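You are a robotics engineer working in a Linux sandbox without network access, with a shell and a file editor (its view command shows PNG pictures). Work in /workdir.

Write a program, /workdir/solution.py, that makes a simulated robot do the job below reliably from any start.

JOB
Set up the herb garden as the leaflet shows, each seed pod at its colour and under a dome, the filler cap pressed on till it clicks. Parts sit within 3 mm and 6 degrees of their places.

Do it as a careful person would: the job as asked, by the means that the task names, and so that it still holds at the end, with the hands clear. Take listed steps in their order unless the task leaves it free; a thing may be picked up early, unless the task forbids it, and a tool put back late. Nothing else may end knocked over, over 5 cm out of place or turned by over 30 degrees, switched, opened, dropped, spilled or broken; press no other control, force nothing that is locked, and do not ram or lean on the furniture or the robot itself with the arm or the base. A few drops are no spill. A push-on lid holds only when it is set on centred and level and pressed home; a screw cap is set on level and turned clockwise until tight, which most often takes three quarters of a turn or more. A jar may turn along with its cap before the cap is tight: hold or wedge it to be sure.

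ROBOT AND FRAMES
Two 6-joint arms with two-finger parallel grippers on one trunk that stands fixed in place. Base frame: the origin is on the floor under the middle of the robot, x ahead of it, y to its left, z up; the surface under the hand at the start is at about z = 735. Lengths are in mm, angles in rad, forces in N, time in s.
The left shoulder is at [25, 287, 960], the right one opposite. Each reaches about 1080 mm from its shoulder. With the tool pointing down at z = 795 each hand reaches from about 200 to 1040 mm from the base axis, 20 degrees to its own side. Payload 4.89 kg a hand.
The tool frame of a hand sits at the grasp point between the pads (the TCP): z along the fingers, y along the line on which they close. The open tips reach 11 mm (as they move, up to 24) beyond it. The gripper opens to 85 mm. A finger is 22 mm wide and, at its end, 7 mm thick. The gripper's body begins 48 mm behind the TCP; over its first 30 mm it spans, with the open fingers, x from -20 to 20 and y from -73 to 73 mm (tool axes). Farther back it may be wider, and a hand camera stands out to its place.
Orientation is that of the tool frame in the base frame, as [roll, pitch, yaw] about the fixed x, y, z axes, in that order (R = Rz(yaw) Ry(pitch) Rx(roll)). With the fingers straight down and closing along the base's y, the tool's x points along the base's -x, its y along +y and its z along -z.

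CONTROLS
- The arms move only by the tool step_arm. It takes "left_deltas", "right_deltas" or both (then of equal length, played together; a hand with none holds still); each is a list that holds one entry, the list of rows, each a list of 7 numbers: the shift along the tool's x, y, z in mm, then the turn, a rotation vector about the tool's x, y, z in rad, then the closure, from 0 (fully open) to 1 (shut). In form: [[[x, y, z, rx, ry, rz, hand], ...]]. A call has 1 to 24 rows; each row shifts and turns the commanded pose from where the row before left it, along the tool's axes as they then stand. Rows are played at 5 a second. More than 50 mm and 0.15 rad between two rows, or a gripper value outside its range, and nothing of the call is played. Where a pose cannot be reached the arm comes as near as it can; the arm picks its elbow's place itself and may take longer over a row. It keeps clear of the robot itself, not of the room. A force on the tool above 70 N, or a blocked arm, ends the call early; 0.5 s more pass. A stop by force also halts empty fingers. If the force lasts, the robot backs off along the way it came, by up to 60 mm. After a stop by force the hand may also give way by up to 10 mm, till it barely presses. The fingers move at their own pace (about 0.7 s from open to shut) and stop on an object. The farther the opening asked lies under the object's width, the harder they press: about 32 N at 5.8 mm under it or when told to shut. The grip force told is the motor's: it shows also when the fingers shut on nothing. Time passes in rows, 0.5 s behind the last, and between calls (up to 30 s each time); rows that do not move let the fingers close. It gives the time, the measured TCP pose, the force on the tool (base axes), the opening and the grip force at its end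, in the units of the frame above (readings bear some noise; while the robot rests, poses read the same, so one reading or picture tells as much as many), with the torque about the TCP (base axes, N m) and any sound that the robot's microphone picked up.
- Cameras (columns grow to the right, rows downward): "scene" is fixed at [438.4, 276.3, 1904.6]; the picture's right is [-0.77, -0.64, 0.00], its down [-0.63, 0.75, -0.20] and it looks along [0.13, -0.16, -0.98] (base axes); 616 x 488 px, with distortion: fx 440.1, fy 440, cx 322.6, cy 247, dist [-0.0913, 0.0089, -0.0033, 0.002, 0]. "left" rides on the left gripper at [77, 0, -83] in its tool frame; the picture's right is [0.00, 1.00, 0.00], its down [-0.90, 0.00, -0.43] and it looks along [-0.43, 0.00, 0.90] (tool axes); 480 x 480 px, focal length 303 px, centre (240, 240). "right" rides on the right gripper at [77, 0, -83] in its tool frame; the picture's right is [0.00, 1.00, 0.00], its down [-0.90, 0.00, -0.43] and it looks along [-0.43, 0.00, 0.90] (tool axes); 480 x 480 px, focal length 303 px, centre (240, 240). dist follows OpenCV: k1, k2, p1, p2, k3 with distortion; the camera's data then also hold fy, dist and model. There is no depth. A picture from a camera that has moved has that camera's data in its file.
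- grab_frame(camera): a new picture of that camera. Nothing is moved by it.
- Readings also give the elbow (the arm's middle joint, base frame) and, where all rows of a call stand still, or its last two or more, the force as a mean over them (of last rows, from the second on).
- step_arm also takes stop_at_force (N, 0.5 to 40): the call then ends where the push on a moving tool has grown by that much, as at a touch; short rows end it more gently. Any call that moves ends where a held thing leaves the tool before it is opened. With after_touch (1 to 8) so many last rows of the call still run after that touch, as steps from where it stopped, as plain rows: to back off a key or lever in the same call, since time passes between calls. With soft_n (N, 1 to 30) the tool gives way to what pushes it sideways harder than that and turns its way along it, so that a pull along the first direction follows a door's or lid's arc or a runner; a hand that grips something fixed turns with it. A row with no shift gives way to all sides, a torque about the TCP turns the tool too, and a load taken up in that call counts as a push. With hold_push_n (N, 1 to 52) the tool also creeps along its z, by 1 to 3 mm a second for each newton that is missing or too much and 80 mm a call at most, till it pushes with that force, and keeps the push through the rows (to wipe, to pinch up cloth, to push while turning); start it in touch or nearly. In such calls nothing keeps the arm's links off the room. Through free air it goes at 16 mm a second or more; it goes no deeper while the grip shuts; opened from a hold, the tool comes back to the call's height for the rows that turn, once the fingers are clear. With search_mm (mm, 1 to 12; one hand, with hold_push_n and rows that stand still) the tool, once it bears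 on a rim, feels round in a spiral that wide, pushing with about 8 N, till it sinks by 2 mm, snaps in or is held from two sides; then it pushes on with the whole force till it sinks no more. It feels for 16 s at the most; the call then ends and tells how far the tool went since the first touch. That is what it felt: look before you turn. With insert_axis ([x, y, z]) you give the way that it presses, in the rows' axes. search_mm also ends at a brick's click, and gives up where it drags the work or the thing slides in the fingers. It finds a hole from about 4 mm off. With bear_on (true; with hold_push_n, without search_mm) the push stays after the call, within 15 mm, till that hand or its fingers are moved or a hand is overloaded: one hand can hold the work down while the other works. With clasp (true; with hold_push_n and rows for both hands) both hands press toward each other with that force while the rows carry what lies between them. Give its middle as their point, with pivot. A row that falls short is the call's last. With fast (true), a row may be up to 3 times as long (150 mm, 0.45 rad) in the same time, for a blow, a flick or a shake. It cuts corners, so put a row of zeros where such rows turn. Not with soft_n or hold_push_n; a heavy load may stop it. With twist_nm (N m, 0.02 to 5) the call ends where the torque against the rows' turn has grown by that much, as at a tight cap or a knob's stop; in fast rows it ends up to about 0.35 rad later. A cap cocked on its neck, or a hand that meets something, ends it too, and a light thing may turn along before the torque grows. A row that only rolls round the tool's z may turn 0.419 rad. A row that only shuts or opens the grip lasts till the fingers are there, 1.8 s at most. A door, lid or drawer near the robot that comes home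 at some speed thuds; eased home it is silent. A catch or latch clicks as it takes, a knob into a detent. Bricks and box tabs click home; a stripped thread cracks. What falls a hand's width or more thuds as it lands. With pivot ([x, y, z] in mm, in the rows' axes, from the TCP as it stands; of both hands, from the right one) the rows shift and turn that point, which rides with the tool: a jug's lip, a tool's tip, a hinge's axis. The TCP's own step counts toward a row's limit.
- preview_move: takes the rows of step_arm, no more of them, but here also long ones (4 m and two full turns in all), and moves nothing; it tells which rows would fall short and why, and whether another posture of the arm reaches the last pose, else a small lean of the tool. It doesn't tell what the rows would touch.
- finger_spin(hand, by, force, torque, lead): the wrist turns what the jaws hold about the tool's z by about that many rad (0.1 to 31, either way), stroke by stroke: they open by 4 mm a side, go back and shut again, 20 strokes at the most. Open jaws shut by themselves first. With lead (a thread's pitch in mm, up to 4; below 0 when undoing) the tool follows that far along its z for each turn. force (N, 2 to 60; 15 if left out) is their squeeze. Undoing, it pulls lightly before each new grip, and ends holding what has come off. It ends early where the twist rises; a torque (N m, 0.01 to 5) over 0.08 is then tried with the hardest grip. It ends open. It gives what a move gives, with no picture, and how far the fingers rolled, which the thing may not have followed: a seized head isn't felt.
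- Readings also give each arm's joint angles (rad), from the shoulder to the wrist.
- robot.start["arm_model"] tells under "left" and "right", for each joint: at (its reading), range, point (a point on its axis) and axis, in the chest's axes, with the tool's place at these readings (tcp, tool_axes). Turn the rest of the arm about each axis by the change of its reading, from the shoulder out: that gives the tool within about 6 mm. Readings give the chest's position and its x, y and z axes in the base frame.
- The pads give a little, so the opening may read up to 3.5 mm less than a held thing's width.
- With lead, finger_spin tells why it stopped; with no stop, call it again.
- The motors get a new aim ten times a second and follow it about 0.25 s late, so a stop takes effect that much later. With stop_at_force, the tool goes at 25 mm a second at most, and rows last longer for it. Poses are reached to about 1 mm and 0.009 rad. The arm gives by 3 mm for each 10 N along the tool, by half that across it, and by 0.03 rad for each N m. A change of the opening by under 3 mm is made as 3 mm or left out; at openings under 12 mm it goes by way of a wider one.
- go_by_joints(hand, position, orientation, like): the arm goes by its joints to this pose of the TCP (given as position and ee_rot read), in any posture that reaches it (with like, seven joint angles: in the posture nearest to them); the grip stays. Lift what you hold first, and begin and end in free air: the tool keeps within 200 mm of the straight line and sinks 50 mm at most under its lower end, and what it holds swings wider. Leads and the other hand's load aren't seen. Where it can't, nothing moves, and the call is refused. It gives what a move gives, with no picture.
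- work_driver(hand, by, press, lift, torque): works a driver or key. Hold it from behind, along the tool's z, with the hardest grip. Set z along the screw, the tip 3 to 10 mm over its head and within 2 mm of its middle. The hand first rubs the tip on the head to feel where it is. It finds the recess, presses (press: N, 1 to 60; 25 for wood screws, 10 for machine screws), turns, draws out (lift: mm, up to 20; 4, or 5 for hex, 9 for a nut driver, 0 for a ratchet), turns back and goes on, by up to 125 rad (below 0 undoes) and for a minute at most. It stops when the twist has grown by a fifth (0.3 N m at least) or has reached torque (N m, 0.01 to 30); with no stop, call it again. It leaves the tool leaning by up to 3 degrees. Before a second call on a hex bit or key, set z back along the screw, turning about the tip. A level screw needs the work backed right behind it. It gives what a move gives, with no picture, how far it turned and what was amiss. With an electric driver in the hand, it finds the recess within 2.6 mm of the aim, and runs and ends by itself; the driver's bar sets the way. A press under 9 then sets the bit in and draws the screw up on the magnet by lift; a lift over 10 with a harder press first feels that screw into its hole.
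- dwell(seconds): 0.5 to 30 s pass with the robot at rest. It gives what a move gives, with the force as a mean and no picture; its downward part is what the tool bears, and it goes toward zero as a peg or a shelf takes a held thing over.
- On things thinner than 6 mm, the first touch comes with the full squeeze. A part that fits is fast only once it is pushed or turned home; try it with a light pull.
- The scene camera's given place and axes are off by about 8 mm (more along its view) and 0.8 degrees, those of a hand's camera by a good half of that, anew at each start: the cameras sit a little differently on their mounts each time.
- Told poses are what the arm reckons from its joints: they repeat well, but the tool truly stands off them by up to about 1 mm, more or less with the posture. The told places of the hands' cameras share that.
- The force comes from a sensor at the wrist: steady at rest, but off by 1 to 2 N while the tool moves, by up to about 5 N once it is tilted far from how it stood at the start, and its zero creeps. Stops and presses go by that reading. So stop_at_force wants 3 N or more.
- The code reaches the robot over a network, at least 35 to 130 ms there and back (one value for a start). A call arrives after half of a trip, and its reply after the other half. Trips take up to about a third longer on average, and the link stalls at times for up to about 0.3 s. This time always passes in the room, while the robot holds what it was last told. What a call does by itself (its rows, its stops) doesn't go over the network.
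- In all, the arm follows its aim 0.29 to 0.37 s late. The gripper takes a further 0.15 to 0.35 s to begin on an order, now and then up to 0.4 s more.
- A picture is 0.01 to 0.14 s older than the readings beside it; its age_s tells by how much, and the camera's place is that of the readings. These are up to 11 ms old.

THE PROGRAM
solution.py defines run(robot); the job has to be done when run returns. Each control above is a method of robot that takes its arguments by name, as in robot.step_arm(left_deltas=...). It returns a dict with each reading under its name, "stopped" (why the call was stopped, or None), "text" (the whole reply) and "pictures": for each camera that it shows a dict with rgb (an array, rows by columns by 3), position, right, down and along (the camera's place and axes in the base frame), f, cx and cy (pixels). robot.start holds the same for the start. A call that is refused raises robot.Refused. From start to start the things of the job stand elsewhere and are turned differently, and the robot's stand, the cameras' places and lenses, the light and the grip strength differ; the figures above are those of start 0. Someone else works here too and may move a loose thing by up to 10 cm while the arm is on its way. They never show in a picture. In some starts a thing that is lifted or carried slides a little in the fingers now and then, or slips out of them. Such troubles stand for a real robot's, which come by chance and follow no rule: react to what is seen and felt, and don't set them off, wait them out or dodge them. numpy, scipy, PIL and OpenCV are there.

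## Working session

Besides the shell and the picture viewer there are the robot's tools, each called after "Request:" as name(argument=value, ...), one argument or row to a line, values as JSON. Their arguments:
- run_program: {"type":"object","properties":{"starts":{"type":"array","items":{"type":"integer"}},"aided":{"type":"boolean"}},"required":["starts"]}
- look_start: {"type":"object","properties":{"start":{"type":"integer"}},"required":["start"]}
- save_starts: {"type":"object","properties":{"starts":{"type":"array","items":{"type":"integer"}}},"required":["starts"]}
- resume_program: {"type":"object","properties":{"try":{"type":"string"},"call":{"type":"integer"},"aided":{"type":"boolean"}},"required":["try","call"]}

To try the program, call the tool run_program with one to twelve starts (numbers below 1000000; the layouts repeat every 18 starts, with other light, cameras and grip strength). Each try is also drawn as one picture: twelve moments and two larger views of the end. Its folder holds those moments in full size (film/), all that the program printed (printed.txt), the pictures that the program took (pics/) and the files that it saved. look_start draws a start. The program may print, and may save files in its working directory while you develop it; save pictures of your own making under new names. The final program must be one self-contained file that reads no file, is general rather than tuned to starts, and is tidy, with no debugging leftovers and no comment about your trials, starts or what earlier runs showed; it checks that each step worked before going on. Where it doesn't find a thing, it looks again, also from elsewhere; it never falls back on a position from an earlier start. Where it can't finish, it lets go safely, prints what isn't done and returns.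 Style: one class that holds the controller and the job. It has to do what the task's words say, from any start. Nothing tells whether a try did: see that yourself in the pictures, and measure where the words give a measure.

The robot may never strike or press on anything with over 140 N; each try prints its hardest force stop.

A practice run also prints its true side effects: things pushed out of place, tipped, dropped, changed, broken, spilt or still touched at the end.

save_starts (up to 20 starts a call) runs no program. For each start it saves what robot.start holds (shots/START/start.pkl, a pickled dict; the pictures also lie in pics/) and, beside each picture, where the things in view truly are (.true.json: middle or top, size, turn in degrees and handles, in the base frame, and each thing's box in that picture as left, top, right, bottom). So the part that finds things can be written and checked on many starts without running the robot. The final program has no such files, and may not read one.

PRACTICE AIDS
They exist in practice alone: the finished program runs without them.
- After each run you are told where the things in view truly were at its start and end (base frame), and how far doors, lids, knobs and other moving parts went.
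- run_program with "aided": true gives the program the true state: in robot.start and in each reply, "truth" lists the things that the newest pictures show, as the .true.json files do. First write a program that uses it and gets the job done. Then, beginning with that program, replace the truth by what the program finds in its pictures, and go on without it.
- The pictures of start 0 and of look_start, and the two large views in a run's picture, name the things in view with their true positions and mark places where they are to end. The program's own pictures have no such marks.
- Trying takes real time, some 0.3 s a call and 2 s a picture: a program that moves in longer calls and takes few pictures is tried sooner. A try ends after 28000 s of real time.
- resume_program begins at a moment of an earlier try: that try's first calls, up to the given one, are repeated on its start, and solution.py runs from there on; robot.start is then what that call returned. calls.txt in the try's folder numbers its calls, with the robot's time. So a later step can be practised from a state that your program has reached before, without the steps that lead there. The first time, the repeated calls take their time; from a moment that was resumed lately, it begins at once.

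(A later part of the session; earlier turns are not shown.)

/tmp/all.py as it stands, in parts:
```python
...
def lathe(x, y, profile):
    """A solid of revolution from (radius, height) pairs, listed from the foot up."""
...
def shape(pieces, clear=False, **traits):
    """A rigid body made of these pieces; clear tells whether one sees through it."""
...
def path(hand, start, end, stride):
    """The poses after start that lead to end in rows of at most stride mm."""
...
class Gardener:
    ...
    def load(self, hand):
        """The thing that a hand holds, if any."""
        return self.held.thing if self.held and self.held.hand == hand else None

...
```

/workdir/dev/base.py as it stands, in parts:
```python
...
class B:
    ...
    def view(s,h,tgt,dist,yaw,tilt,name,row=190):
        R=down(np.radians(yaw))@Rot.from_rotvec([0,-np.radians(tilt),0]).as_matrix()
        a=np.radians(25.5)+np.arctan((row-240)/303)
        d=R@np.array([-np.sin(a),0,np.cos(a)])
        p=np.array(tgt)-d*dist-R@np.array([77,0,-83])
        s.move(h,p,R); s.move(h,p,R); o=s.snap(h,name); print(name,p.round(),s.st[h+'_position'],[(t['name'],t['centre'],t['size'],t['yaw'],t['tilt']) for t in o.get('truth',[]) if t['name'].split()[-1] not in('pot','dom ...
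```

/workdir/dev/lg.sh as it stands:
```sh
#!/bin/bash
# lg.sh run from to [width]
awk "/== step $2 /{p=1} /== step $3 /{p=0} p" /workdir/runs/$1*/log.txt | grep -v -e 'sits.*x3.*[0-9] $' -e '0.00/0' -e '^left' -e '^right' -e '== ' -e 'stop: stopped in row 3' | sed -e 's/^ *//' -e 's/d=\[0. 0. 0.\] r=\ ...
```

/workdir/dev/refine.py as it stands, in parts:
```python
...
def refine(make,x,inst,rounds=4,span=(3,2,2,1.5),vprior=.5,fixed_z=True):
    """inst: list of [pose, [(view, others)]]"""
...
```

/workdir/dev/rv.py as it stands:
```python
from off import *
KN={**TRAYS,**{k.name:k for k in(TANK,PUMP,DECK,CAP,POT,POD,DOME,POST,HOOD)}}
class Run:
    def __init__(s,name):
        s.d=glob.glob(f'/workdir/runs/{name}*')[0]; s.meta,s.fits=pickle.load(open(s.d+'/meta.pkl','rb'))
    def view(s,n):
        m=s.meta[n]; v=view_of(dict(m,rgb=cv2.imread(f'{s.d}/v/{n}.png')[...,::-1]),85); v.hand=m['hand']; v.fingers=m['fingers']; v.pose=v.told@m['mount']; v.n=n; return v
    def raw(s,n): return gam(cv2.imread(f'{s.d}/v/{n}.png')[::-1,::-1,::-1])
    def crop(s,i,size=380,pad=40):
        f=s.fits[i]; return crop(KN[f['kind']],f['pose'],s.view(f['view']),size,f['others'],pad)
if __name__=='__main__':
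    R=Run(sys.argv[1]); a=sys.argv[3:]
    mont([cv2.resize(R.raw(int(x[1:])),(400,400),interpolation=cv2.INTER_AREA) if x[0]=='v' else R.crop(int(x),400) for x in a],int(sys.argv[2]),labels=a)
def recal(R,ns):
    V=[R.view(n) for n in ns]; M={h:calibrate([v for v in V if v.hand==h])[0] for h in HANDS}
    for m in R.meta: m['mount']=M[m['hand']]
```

```bash
cd /workdir/runs; /workdir/dev/lg.sh 010_start1 0 18 | grep -e plan -e touch -e search -e BAD -e MISHAP -e SHORT -e heard -e 'register.*/[0-9][0-9][0-9][0-9] ' | uniq | head -90
```

```text
plan pump(636.7,355.7,739.0 y175.3 t0.0) left c9 (5,4) w40 o56/56 lean 24/24
register v16 0.62/1650 d=[-1.4 -0.1 -1.7] yaw 0.19
plan pump(636.7,355.7,739.0 y175.3 t0.0) left c9 (5,4) w40 o56/56 lean 24/24
touch True 1.6 [-0.7 -0.3 -0.4] [0.01, -0.15, 0.07]
plan deck(848.6,303.9,739.0 y-91.4 t0.0) left c4 (2,2) w26 o42/42 lean 0/0
register v24 0.59/1909 d=[-0.1 0.5 0.4] yaw 0.05
plan deck(848.6,303.9,739.0 y-91.4 t0.0) left c4 (2,2) w26 o42/42 lean 0/0
touch True 6.4 [ 0.4 0.2 -0.8] [-0.08, 0.08, 0.01]
search [ 1.39 -0.32 -0.45] [ 0.4 -0.4 2. ] SANK ': [-0.9, 2.0, -5.5]', 'stopped in row 3 (left hand): it sank and bears 
plan filler cap(612.5,226.9,739.0 y-0.8 t0.0) left c5 (4,1) w33 o49/49 lean 12/12
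register v31 0.67/2361 d=[-0.3 1.3 0.5] yaw -0.03
plan filler cap(612.5,226.9,739.0 y-0.8 t0.0) left c5 (4,1) w33 o49/49 lean 12/12
touch True 8.6 [-0.7 -0.1 0.4] [0.01, -0.07, 0.02]
heard 98 snap
search [-0.33 -0.52 0.43] [-0.5 0.2 1.2] SANK ': [-0.2, -0.2, -9.0]', 'heard: snap', 'stopped in row 3 (left hand): it s
plan net pot(733.0,359.5,739.0 y0.1 t0.0) left c3 (1,2) w38 o54/54 lean 0/0
register v39 0.70/2275 d=[ 0.5 -0.8 -0.1] yaw 0.04
plan net pot(733.0,359.5,739.0 y0.1 t0.0) left c3 (1,2) w38 o54/54 lean 0/1
touch True 0.9 [-0.2 0.1 1.6] [-0.04, -0.02, 0.02]
plan net pot(731.8,306.9,739.0 y0.6 t0.0) left c3 (1,2) w38 o54/54 lean 0/1
touch True 1.5 [-0.2 0.3 0.5] [-0.03, -0.03, 0.03]
plan net pot(734.3,412.1,739.0 y1.3 t0.0) left c3 (1,2) w38 o54/54 lean 0/1
touch True 0.9 [ 0.1 -0.4 0.2] [0.04, 0.01, 0.0]
plan net pot(729.1,201.6,739.0 y1.8 t0.0) left c3 (1,2) w38 o54/54 lean 0/1
touch True 1.3 [0.5 0.2 0.4] [-0.03, 0.08, 0.03]
plan net pot(617.7,409.5,739.0 y0.4 t0.0) left c3 (1,2) w38 o54/54 lean 0/1
touch True 0.8 [ 0.2 -0.1 0.9] [0.01, 0.04, -0.01]
plan seed pod(720.3,-333.4,739.5 y-0.1 t0.0) right c7 (1,5) w22 o38/38 lean 12/11
register v66 0.71/3141 d=[ 1.2 -0.5 1. ] yaw -0.09
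sits#44 pump 0 v66x3 0.00/6 d=[ 0.5 -0.2 0.9] y0.1 t0.0 BAD
sits#51 net pot 7 v66x3 0.89/212 d=[-1.2 -0.5 -2.4] y0.0 t0.6 BAD
MISHAP the net pot does not sit right
plan net pot(606.1,30.2,770.7 y173.1 t0.9) left c10 (7,3) w38 o54/54 lean 12/12
touch True -2.0 [-0.1 -0.1 0.4] [-0.01, 0.0, 0.01]
plan seed pod(720.3,-333.4,739.5 y-0.1 t0.0) right c7 (1,5) w22 o38/38 lean 12/11
register v79 0.75/2929 d=[ 1.3 -0.7 0.2] yaw -0.02
sits#57 pump 0 v79x3 0.00/5 d=[ 0.5 -0.2 0.9] y0.1 t0.0 BAD
sits#64 net pot 7 v79x3 0.90/213 d=[-0.2 -0.8 -2.3] y0.4 t0.8 BAD
MISHAP the net pot does not sit right
plan net pot(605.2,29.3,770.3 y174.0 t0.7) left c12 (9,3) w38 o54/54 lean 11/12
touch True -1.9 [0.7 0.3 0.2] [-0.06, 0.11, 0.01]
plan seed pod(720.3,-333.4,739.5 y-0.1 t0.0) right c7 (1,5) w22 o38/38 lean 12/11
register v92 0.75/2917 d=[ 1.4 -0.7 0.7] yaw 0.02
sits#70 pump 0 v92x3 0.00/4 d=[ 0.5 -0.2 0.9] y0.1 t0.0 BAD
sits#71 deck 1 v92x3 0.66/677 d=[0.6 0.8 2.7] y0.2 t0.8 BAD
plan seed pod(720.3,-333.4,739.5 y-0.1 t0.0) right c7 (1,5) w22 o38/38 lean 12/11
touch True 0.1 [-0.5 0.9 -0.2] [-0.12, -0.08, -0.02]
plan seed pod(716.5,-228.0,739.5 y-0.8 t0.0) right c6 (1,5) w22 o38/38 lean 12/12
touch True -0.1 [-0.4 0.8 0. ] [-0.11, -0.06, -0.03]
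plan seed pod(724.3,-439.0,739.5 y-0.5 t0.0) right c6 (1,5) w22 o38/38 lean 12/12
plan seed pod(665.8,26.3,848.6 y22.3 t14.1) PARK(590.0,-120.0,735.0 y15.0 t0.0) right c24 (1,2) w22 o38/38 lean 0/14
touch True 5.4 [ 0. 0. -0.2] [0.02, -0.01, 0.0]
plan seed pod(578.0,-124.3,743.1 y-14.0 t86.7) PARK(588.9,-98.9,742.5 y-117.0 t85.0) right c52 (3,1) w60 o76/76 lean 11/
touch True -0.2 [-0.1 0.3 0.1] [-0.02, -0.03, 0.0]
plan seed pod(587.5,-100.4,742.3 y-51.3 t85.1) right c36 (20,16) w22 o38/38 lean 40/45
touch True 0.2 [-0.7 2.4 -0.4] [-0.26, -0.19, -0.28]
plan seed pod(722.2,-386.2,739.5 y0.8 t0.0) right c6 (1,5) w22 o38/38 lean 12/12
touch True 47.5 [-0.7 1.8 -0.4] [-0.23, -0.12, -0.11]
search [ 3.99 2.75 -4.75] [-0.8 1.9 1.4] SANK ': [-6.2, 0.2, -44.4]', 'stopped in row 3 (right hand): it sank and bears 
plan seed pod(718.5,-280.7,739.5 y-0.8 t0.0) right c6 (1,5) w22 o38/38 lean 12/12
SHORT (715.2,-280.7,875.1 y179.2 t168.0) (728.0,-285.3,887.9 y-177.7 t169.5) time: 841.4
MISHAP the right hand was stopped on its way
plan seed pod(718.5,-280.7,739.5 y-0.8 t0.0) right c6 (1,5) w22 o38/38 lean 12/12
touch True 0.1 [-0.5 1.2 -0.4] [-0.17, -0.09, -0.07]
plan dome(654.8,-229.8,739.5 y-0.6 t0.0) right c5 (2,3) w43 o59/59 lean 12/11
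register v136 0.63/3208 d=[ 0.7 0.2 -0.2] yaw -0.15
sits#109 pump 0 v136x3 0.00/5 d=[ 0.5 -0.2 0.9] y0.1 t0.0 BAD
sits#110 deck 1 v136x3 0.65/670 d=[2. 1.2 3.5] y0.0 t2.2 BAD
plan dome(654.8,-229.8,739.5 y-0.6 t0.0) right c5 (2,3) w43 o59/59 lean 12/11
touch True 6.2 [-0.9 1.2 -0.2] [-0.17, -0.14, -0.05]
search [0.92 0.05 5.19] [-0.4 1.2 0.6] SANK ': [-0.3, -0.7, -11.0]', 'stopped in row 3 (right hand): it sank and bears a
plan dome(663.2,-441.8,739.5 y1.4 t0.0) right c2 (1,1) w43 o59/59 lean 0/1
touch True 3.5 [ 0. 0. -0.2] [-0.01, -0.02, -0.01]
search [-0.97 -3.02 0.08] [-2.4 6.8 6.8] None ['time: 960.5', ': [1.8, -3.2, -0.3]']
plan dome(624.2,-388.6,739.5 y1.1 t0.0) right c2 (2,1) w43 o59/59 lean 0/1
SHORT (624.2,-388.6,832.5 y-178.9 t180.0) (639.7,-392.8,828.5 y-176.8 t179.4) time: 971.0
MISHAP the right hand was stopped on its way
plan dome(624.2,-388.6,739.5 y1.1 t0.0) right c2 (2,1) w43 o59/59 lean 0/1
touch True -0.1 [-0.4 0. -0.3] [-0.01, -0.06, 0.01]
plan dome(659.8,-336.3,739.5 y-0.4 t0.0) right c2 (1,1) w43 o59/59 lean 0/1
touch True 9.5 [-0.1 0.3 -0.1] [-0.03, -0.01, -0.01]
search [-4. -2.81 0.23] [-11.3 4.1 8. ] None ['time: 1041.2', ': [4.6, -1.7, -0.4]']
plan dome(620.8,-284.0,739.5 y-0.0 t0.0) right c1 (1,1) w43 o59/59 lean 0/0
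SHORT (620.8,-284.0,832.5 y180.0 t180.0) (634.7,-292.6,833.1 y-177.3 t179.8) time: 1051.2
MISHAP the right hand was stopped on its way
plan dome(620.8,-284.0,739.5 y-0.0 t0.0) right c1 (1,1) w43 o59/59 lean 0/0
touch True 3.8 [ 0.1 0.8 -0.9] [-0.12, -0.02, -0.03]
search [ 0.47 -0.54 4.77] [0.6 0.8 1.1] SANK ': [0.4, -0.6, -6.1]', 'stopped in row 3 (right hand): it sank and bears ag
```

```bash
cd /workdir/dev; python rv.py 010_start1 4 110 71 64 v134 v135 v136 v137 v140 v141 v142 v143 v144; grep -n "hold gain" -A1 ../runs/010_start1/log.txt | grep -v '^--' | paste - - | sed 's/d=\[0. 0. 0.\] r=\[0. 0. 0.\]//; s/  */ /g' | cut -c1-170 | head -48
```

```text
36: hold gain 0.04 moved 2.4 d=[-1.7 -0. 1.7] r=[0. 0.2 0. ]	37- held#1 pump v18 0.38/82 TRUE d=[-0.2 0.3 -0.2] t0
38: hold gain 0.14 moved 2.3 d=[-0.9 0.2 0.9] r=[-0. -1.7 0. ]	39- held#2 pump v19 0.41/119 TRUE d=[ 0.4 0.8 -1.1] t0
42: hold gain 0.01 moved 0.7 d=[ 0.1 -0. -0. ] r=[ 0. 0.8 -0. ]	43- held#3 pump v20 0.43/119 TRUE d=[-0.1 0.1 -1.7] t2
56: hold gain 0.07 moved 1.0 d=[ 0.1 -0.1 0.1] r=[ 0. -0.6 0. ]	57- held#7 deck v26 0.75/326 TRUE d=[-0.6 0.2 -0.7] t0
58: hold gain 0.02 moved 0.5 d=[0. 0. 0.3] r=[ 0.1 -0. -0. ]	59- held#8 deck v27 0.83/326 TRUE d=[-0.1 1.3 -0.7] t1
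75: hold gain 0.01 moved 0.8 d=[-0.4 -0. 0.6] r=[ 0. -0.4 -0. ]	76- held#13 filler cap v33 0.36/30 
77: hold gain 0.04 moved 1.1 d=[-0.5 -0. 0.6] r=[-0. -0.7 0. ]	78- held#14 filler cap v34 0.41/39 
81: hold gain 0.02 moved 1.0 d=[-0.5 0. 0.6] r=[-0. -0.7 0. ]	82- held#15 filler cap v35 0.42/39 
100: hold gain 0.00 moved 0.3 d=[-0.1 -0. 0.1] r=[-0. -0.1 0. ]	101- held#21 net pot v41 0.38/69 TRUE d=[-0.7 0. 0. ] t0
102: hold gain -0.01 moved 1.9 d=[ 0.4 -0.1 -0.7] r=[-0. 1.3 0. ]	103- held#22 net pot v42 0.38/98 TRUE d=[ 0.4 0.8 -0.3] t1
106: hold gain -0.01 moved 2.0 d=[ 0.4 -0. -0.7] r=[-0. 1.4 0. ]	107- held#23 net pot v43 0.40/98 TRUE d=[ 0.1 1. -0.1] t1
116: hold gain 0.00 moved 0.9 d=[-0.3 -0. 0.5] r=[ 0. -0.4 0. ]	117- held#26 net pot v46 0.40/69 TRUE d=[-1.2 -0.4 0. ] t1
118: hold gain 0.02 moved 2.2 d=[ 0.6 -0.1 -1.1] r=[0.1 1.2 0. ]	119- held#27 net pot v47 0.36/98 TRUE d=[-1.3 0.6 -0.2] t2
122: hold gain 0.02 moved 3.2 d=[ 0.9 0. -1.6] r=[0. 1.9 0. ]	123- held#28 net pot v48 0.37/98 TRUE d=[-1.4 -0.2 -0. ] t1
132: hold gain -0.00 moved 1.0 d=[-0.4 -0.1 0.6] r=[-0. -0.4 0. ]	133- held#31 net pot v51 0.40/72 TRUE d=[-1. 0.5 0. ] t1
134: hold gain 0.03 moved 3.7 d=[ 1. 0. -1.6] r=[-0. 2.3 -0. ]	135- held#32 net pot v52 0.42/102 TRUE d=[-1.1 0.7 0.6] t0
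138: hold gain 0.03 moved 4.0 d=[ 1.1 0.1 -1.8] r=[-0. 2.4 -0. ]	139- held#33 net pot v53 0.45/102 TRUE d=[-0.9 1.4 -0.1] t1
148: hold gain 0.00 moved 0.8 d=[-0.2 -0. 0.4] r=[ 0. -0.4 0. ]	149- held#36 net pot v56 0.44/72 TRUE d=[-1.2 0.4 0. ] t1
150: hold gain 0.01 moved 0.7 d=[-0.3 -0.1 0.5] r=[ 0.1 -0.2 0. ]	151- held#37 net pot v57 0.41/100 TRUE d=[-1.4 -0.1 -0.7] t1
154: hold gain 0.02 moved 0.8 d=[-0.2 -0.1 0.4] r=[ 0.1 -0.4 0. ]	155- held#38 net pot v58 0.43/100 TRUE d=[-1.2 -0.5 -0.7] t2
164: hold gain 0.00 moved 0.2 d=[-0.1 -0. 0.1] r=[ 0.1 -0.1 0. ]	165- held#41 net pot v61 0.46/100 TRUE d=[-1. 0.1 0. ] t0
166: hold gain 0.01 moved 0.2 d=[-0.1 -0. 0. ] r=[0.1 0.2 0. ]	167- held#42 net pot v62 0.46/100 TRUE d=[-0.7 -0. -0.1] t1
191: hold gain 0.04 moved 2.2 d=[-0.8 -0. 1.3] r=[ 0. -0.8 -0. ]	192- held#53 net pot v73 0.51/58 TRUE d=[-0.9 0. -0.2] t0
193: hold gain 0.03 moved 0.3 d=[ 0.1 -0.1 -0.1] r=[ 0.2 0.1 -0. ]	194- held#54 net pot v74 0.53/106 TRUE d=[-1.2 0.4 0.1] t0
197: hold gain 0.02 moved 0.3 d=[ 0.1 -0.1 -0.1] r=[ 0.1 0. -0. ]	198- held#55 net pot v75 0.54/106 TRUE d=[-1.6 -0.1 0. ] t0
222: hold gain 0.05 moved 2.3 d=[-0.9 -0.1 1.3] r=[ 0. -0.8 0. ]	223- held#66 net pot v86 0.48/58 TRUE d=[-0.7 0.6 -0.6] t0
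224: hold gain 0.02 moved 0.7 d=[-0.3 0.2 0.5] r=[-0. -0.1 0. ]	225- held#67 net pot v87 0.47/106 TRUE d=[-0.6 1.2 -1. ] t1
228: hold gain 0.03 moved 0.9 d=[-0.4 0.2 0.7] r=[-0. -0.2 0. ]	229- held#68 net pot v88 0.48/106 TRUE d=[-0.8 0.5 -0.3] t1
249: hold gain -0.19 moved 18.7 d=[ 5.7 -0.1 8.3] r=[ 0. -19. -0.]	250- held#79 seed pod v94 0.52/42 TRUE d=[0.2 0.4 0.5] t1
251: hold gain 0.07 moved 2.3 d=[-1.1 0. 1.3] r=[ 0. -0.6 -0. ]	252- held#80 seed pod v95 0.45/73 TRUE d=[0.3 0.2 1. ] t1
261: hold gain -0.22 moved 17.1 d=[ 6.8 -0. 5.3] r=[ 0. -19.9 -0. ]	262- held#83 seed pod v98 0.58/42 TRUE d=[-0. 0.8 0.6] t1
263: hold gain 0.02 moved 3.4 d=[-1.6 -0.1 2. ] r=[ 0. -0.9 0. ]	264- held#84 seed pod v99 0.52/73 TRUE d=[-0. 0.6 0.6] t1
273: hold gain 0.13 moved 7.0 d=[ 7. -0.1 2. ] r=[ 0. -11.5 -0. ]	274- held#87 seed pod v102 0.23/42 TRUE d=[-1.6 0.2 -1.8] t1
275: hold gain 0.23 moved 18.8 d=[ 5.2 0. -9.7] r=[ 0. -14.9 0. ]	276- held#88 seed pod v103 0.16/71 TRUE d=[3. 0.6 6.7] t12
279: hold gain -0.01 moved 19.2 d=[ 0.8 0. -1.7] r=[ 0. -19.5 0. ]	280- held#89 seed pod v104 0.23/71 TRUE d=[3.1 0.6 6.7] t26
290: hold gain 0.01 moved 1.6 d=[ 0.3 0.1 -0.5] r=[ 0. 4. -0.1]	291- held#91 seed pod v111 0.55/47 TRUE d=[-1. -0.1 0. ] t86
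292: hold gain 0.02 moved 2.5 d=[-0.5 0.1 0.2] r=[ 0.1 11.7 -0.1]	293- held#92 seed pod v112 0.59/47 TRUE d=[-0.2 0.6 -0.3] t84
303: hold gain -0.00 moved 0.4 d=[-0.2 0. 0.4] r=[-0. 0.2 0. ]	304- held#94 seed pod v119 0.51/77 TRUE d=[ 1.4 -0.4 0.9] t86
305: hold gain 0.01 moved 0.8 d=[ 0.1 -0.1 0.3] r=[-0. -0.5 0. ]	306- held#95 seed pod v120 0.61/77 TRUE d=[0.6 0.8 0.5] t1
309: hold gain 0.01 moved 0.6 d=[-0.2 -0.1 0.6] r=[-0. 0.1 0. ]	310- held#96 seed pod v121 0.57/77 TRUE d=[ 0.8 0.8 -0. ] t1
319: hold gain 0.06 moved 8.2 d=[ 8.3 -0.1 -0.8] r=[ 0. -13.6 -0. ]	320- held#99 seed pod v124 0.63/37 TRUE d=[-0. 1.2 0.5] t0
321: hold gain 0.34 moved 9.3 d=[-3. 0.2 0.1] r=[-0.1 10.7 0. ]	322- held#100 seed pod v125 0.23/69 TRUE d=[-4.3 1.1 1.6] t1
325: hold gain -0.00 moved 0.9 d=[-0.5 -0. 0.6] r=[-0. -0.1 0. ]	326- held#101 seed pod v126 0.24/69 TRUE d=[-3.7 1. 1.8] t10
329: hold gain -0.00 moved 0.9 d=[-0.5 -0. 0.6] r=[-0. -0.1 0. ]	330- held#102 seed pod v127 0.22/69 TRUE d=[-3.2 1.3 1.8] t11
353: hold gain -0.00 moved 2.8 d=[ 2. -0.1 -1.7] r=[ 0. -2.2 -0. ]	354- held#105 seed pod v130 0.53/42 
355: hold gain 0.28 moved 7.5 d=[-4.5 -0. 2.7] r=[ 0.1 10.5 -0. ]	356- held#106 seed pod v131 0.31/75 
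359: hold gain -0.00 moved 0.4 d=[-0. 0. 0.] r=[ 0. -0.4 -0. ]	360- held#107 seed pod v132 0.29/75 
385: hold gain 0.06 moved 2.0 d=[ 0.8 -0. -0.4] r=[ 0. -3.4 -0. ]	386- held#123 dome v138 0.40/60 TRUE d=[0.3 1. 0.5] t0
```

View /tmp/m.png

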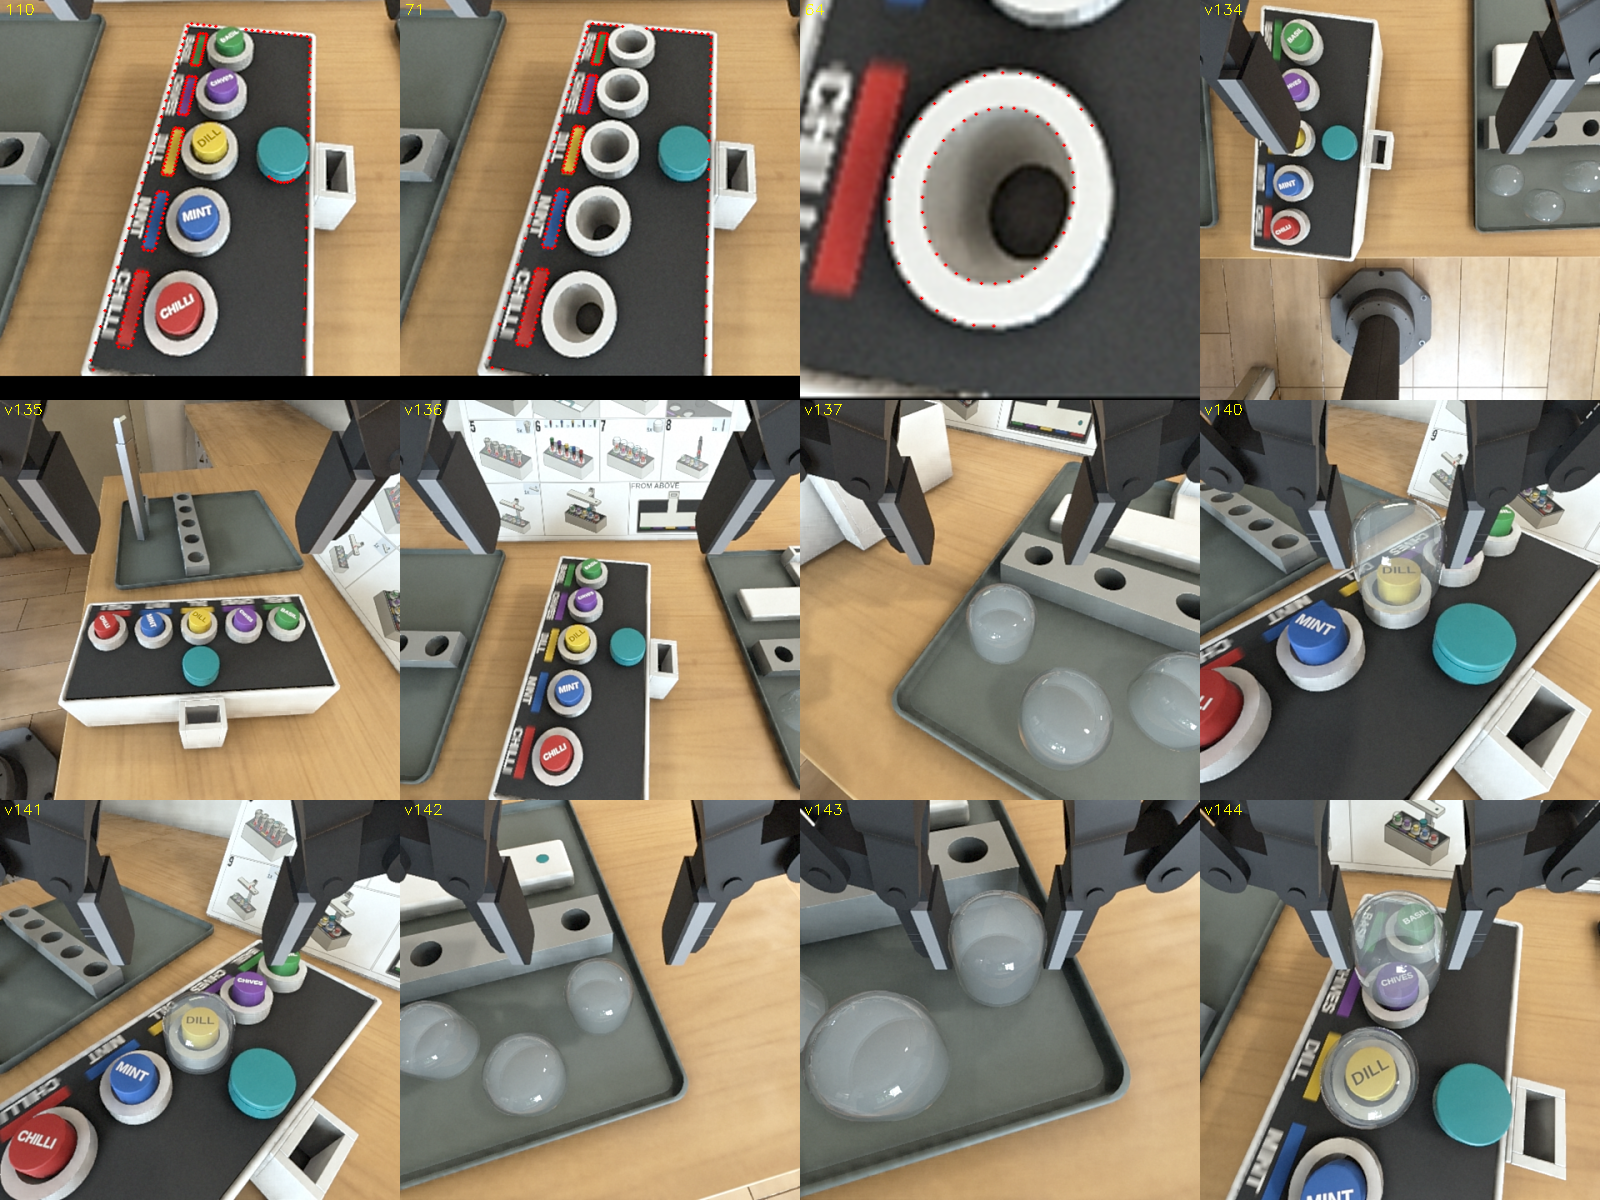

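```bash
cd /workdir/runs; for r in 010_start6 010_start1; do grep -e confirm -e ' grip ' $r/log.txt | awk '/confirm/{n=$2" "$3} /grip/{printf "%s:%s/%s  ", n,$3,$4}'; echo; done; cd ../dev; python - <<'EOF'
from rv import *
R=Run('010_start6')
print([(f['kind'][:5],R.meta[f['view']]['width']) for f in R.fits if f['tag']=='confirm'])
print(R.meta[150].keys()); print(R.meta[150]['truth'][:2])
EOF
```

```text
pump v17:40.0/39.4  deck v24:25.9/33.5  filler cap:32.8/39.5  net pot:34.0/25.3  net pot:34.4/25.0  net pot:34.4/35.5  net pot:33.7/24.7  net pot:34.4/35.8  net pot:34.4/35.2  seed pod:22.9/33.3  seed pod:22.9/31.7  seed pod:22.9/31.8  seed pod:22.9/31.9  seed pod:22.9/32.1  seed pod:22.9/31.6  dome v135:43.6/33.0  dome v139:41.9/38.0  dome v143:43.2/33.4  dome v148:43.6/32.4  dome v153:43.6/31.9  dome v177:41.9/37.8  
pump v17:40.0/40.0  deck v25:26.0/33.8  filler cap:32.4/39.9  net pot:34.8/26.4  net pot:35.2/36.6  net pot:34.0/25.0  net pot:34.8/27.0  net pot:34.0/25.0  net pot:34.8/26.7  net pot:34.8/36.1  seed pod:22.8/35.9  seed pod:22.8/33.1  seed pod:22.8/32.9  seed pod:60.0/40.4  seed pod:22.4/34.2  seed pod:22.0/40.5  seed pod:22.8/34.4  dome v137:43.6/34.0  dome v142:42.0/38.6  dome v147:43.6/32.9  dome v153:43.2/39.1  dome v157:43.2/33.6  dome v178:43.2/39.4  
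[('pump', 49.1), ('deck', 41.9), ('fille', 49.1), ('net p', 54.4), ('net p', 54.0), ('net p', 54.0), ('net p', 54.0), ('net p', 53.6), ('net p', 54.4), ('seed ', 38.0), ('seed ', 38.3), ('seed ', 38.3), ('seed ', 38.3), ('seed ', 38.3), ('seed ', 38.3), ('dome', 58.9), ('dome', 58.9), ('dome', 58.9), ('dome', 59.2), ('dome', 59.2), ('dome', 59.2)]
dict_keys(['position', 'right', 'down', 'along', 'f', 'cx', 'cy', 'age_s', 'hand', 'fingers', 'mount', 'width', 'truth', 'aim', 'call', 'things'])
[{'name': 'herb garden tank', 'centre': [608.0, 44.0, 773.0], 'size': [260.0, 147.0, 76.0], 'yaw': -96.0, 'tilt': 0, 'foot_top_z': [735.0, 811.0]}, {'name': 'water pump', 'centre': [627.0, 41.0, 766.0], 'size': [40.0, 30.0, 44.0], 'yaw': 84.0, 'tilt': 0, 'foot_top_z': [744.0, 788.0]}]
```

```bash
cd /workdir/dev; cat refine.py; cat mont.py
```

```text
from rv import *
def refine(make,x,inst,rounds=4,span=(3,2,2,1.5),vprior=.5,fixed_z=True):
    """inst: list of [pose, [(view, others)]]"""
    names=list(x)
    for it in range(rounds):
        k=make(**x); obs=[]; vs={}
        for j,I in enumerate(inst):
            for v,o in I[1]:
                i,pt,n=visible_edges(k,I[0],v,o)
                if len(i)<8: continue
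                off,d=nearest_edges(v,pt,n,span[it]); m=d>.4; vs.setdefault(id(v),len(vs))
                obs.append((j,vs[id(v)],v,i[m],(project(v,pt)+off[:,None]*n)[m],n[m],np.sqrt(d[m])))
        nx,ni,nv=len(names),len(inst),len(vs); x0=np.array([x[n] for n in names])
        E0=k.edges[:,:3]; J=[]
        for a in range(nx):
            e=make(**dict(zip(names,x0+1e-3*np.eye(nx)[a]))).edges[:,:3]; J.append((e-E0)/1e-3)
        J=np.array(J); A=[];b=[];w=[]
        for j,vi,v,i,uv,n,ww in obs:
            P=inst[j][0]; pt=apply(P,E0[i]); px=project(v,pt); S=np.stack([((project(v,pt+ax)-px)*n).sum(1) for ax in np.eye(3)],1)
            row=np.zeros((len(i),nx+4*ni+3*nv)); row[:,:nx]=np.einsum('aic,ic->ia',J[:,i]@P[:3,:3].T,S)
            row[:,nx+4*j:nx+4*j+3]=S; row[:,nx+4*j+3]=np.cross(pt-P[:3,3],S)[:,2]; row[:,nx+4*ni+3*vi:nx+4*ni+3*vi+3]=S
            A.append(row); b.append(((uv-px)*n).sum(1)); w.append(ww)
        A,b,w=np.vstack(A),np.concatenate(b),np.concatenate(w); pri=np.r_[np.full(nx,1/2.),np.tile([.01,.01,100 if fixed_z else .01,10],ni),np.full(3*nv,3/vprior)]**2; z=np.zeros(A.shape[1])
        for s in (2,1,.7,.7,.7):
            t=w**2/(1+((b-A@z)/s)**2)**2; z=np.linalg.solve(A.T*t@A+np.diag(pri),A.T@(t*b))
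        x=dict(zip(names,x0+z[:nx]))
        for j,I in enumerate(inst): q=z[nx+4*j:nx+4*j+4]; I[0]=nudged(I[0],np.r_[q[:3],0,0,q[3]],I[0][:3,3])
        print({a:round(float(c),2) for a,c in x.items()},len(b),np.median(np.abs(b-A@z)).round(2),z[nx+4*ni:].reshape(-1,3).mean(0))
    return x
def instances(R,kind,ns,maxd,ok=lambda p:True):
    inst={}
    for n in ns:
        m=R.meta[n]; v=None
        for j,(kn,p) in enumerate(m['things']):
            if p is None or KN[kn] is not kind or not ok(p): continue
            v=v or R.view(n); c=apply(p,kind.middle)
            if norm(c-v.pose[:3,3])<maxd and views_of(c,[v],1):
                o=np.vstack([placed(KN[a].solids,q) for jj,(a,q) in enumerate(m['things']) if q is not None and jj!=j and not KN[a].clear])
                inst.setdefault(j,[p,[]]); inst[j][0]=p; inst[j][1].append((v,o))
    return list(inst.values())
import sys,pickle,numpy as np,cv2
from PIL import Image
def mont(ims,cols,scale=1,out='/tmp/m.png',labels=None):
    ims=[cv2.resize(np.ascontiguousarray(i),None,fx=scale,fy=scale,interpolation=cv2.INTER_CUBIC if scale>=1 else cv2.INTER_AREA) for i in ims]
    h=max(i.shape[0] for i in ims);w=max(i.shape[1] for i in ims)
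    rows=-(-len(ims)//cols); M=np.zeros((rows*h,cols*w,3),np.uint8)
    for k,i in enumerate(ims):
        if i.ndim==2: i=np.dstack([i]*3)
        if labels: cv2.putText(i,str(labels[k]),(4,14),0,.5,(255,255,0),1)
        M[k//cols*h:k//cols*h+i.shape[0],k%cols*w:k%cols*w+i.shape[1]]=i
    Image.fromarray(M).save(out)
if __name__=='__main__':
    P=pickle.load(open(sys.argv[1]+'/pics.pkl','rb'))
    ks=sys.argv[4:] or list(P)
    mont([(255*(P[k]['rgb'][::-1,::-1]/255.)**.7).astype(np.uint8) for k in ks],int(sys.argv[2]),float(sys.argv[3]),labels=ks)
```

```bash
cd /workdir/dev; cat > /tmp/r1.py <<'EOF'
import sys; sys.path.insert(0,'/workdir/dev')
from refine import *
inst=[]
for r,ids in (('010_start6',(79,85,91,97,102)),('010_start1',(80,84,94,95))):
    R=Run(r)
    for i in ids:
        f=R.fits[i]; inst.append([f['pose'],[(R.view(f['view']),f['others'])]])
def make(r0,r1,z1,r2,h): return shape([lathe(0,0,[(r0,0),((r0+r1)/2,23),(r1,z1),(r2,z1),(r2,h)])])
refine(make,dict(r0=7.5,r1=10.8,z1=45.1,r2=11.4,h=60),inst)
EOF
python /tmp/r1.py; python - <<'EOF'
import pickle
m,f=pickle.load(open('/workdir/runs/010_start6/meta.pkl','rb'))
seen=set()
for v in m:
    for t in v['truth']:
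        if t['name'] not in seen: seen.add(t['name']); print(t)
EOF
```

```text
{'r0': 7.58, 'r1': 11.24, 'z1': 45.43, 'r2': 11.19, 'h': 59.63} 704 0.38 [0. 0. 0.]
{'r0': 7.57, 'r1': 11.29, 'z1': 45.44, 'r2': 11.2, 'h': 59.57} 791 0.34 [ 0. -0.  0.]
{'r0': 7.55, 'r1': 11.3, 'z1': 45.46, 'r2': 11.23, 'h': 59.56} 790 0.34 [-0. -0.  0.]
{'r0': 7.55, 'r1': 11.29, 'z1': 45.44, 'r2': 11.21, 'h': 59.58} 787 0.34 [ 0. -0.  0.]
{'name': 'herb garden tank', 'centre': [608.0, 44.0, 773.0], 'size': [260.0, 147.0, 76.0], 'yaw': -96.0, 'tilt': 0, 'foot_top_z': [735.0, 811.0]}
{'name': 'water pump', 'centre': [457.0, 339.0, 761.0], 'size': [40.0, 30.0, 44.0], 'yaw': 91.0, 'tilt': 0, 'foot_top_z': [739.0, 783.0]}
{'name': 'planting deck', 'centre': [686.0, 357.0, 751.0], 'size': [250.0, 110.0, 24.0], 'yaw': -92.0, 'tilt': 0, 'foot_top_z': [739.0, 763.0]}
{'name': 'net pot', 'centre': [572.0, 466.0, 765.0], 'size': [38.0, 36.0, 52.0], 'yaw': -92.0, 'tilt': 0, 'foot_top_z': [739.0, 791.0]}
{'name': 'basil seed pod', 'centre': [570.0, -318.0, 769.0], 'size': [23.0, 23.0, 60.0], 'yaw': -90.0, 'tilt': 0, 'foot_top_z': [739.0, 799.0]}
{'name': 'sprouting dome', 'centre': [508.0, -159.0, 757.0], 'size': [46.0, 46.0, 36.0], 'yaw': -90.0, 'tilt': 0, 'foot_top_z': [739.0, 775.0]}
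{'name': 'chives seed pod', 'centre': [570.0, -159.0, 769.0], 'size': [23.0, 23.0, 60.0], 'yaw': -90.0, 'tilt': 0, 'foot_top_z': [739.0, 799.0]}
{'name': 'dill seed pod', 'centre': [570.0, -265.0, 769.0], 'size': [23.0, 23.0, 60.0], 'yaw': -90.0, 'tilt': 0, 'foot_top_z': [739.0, 799.0]}
{'name': 'mint seed pod', 'centre': [570.0, -370.0, 769.0], 'size': [23.0, 23.0, 60.0], 'yaw': -90.0, 'tilt': 0, 'foot_top_z': [739.0, 799.0]}
```

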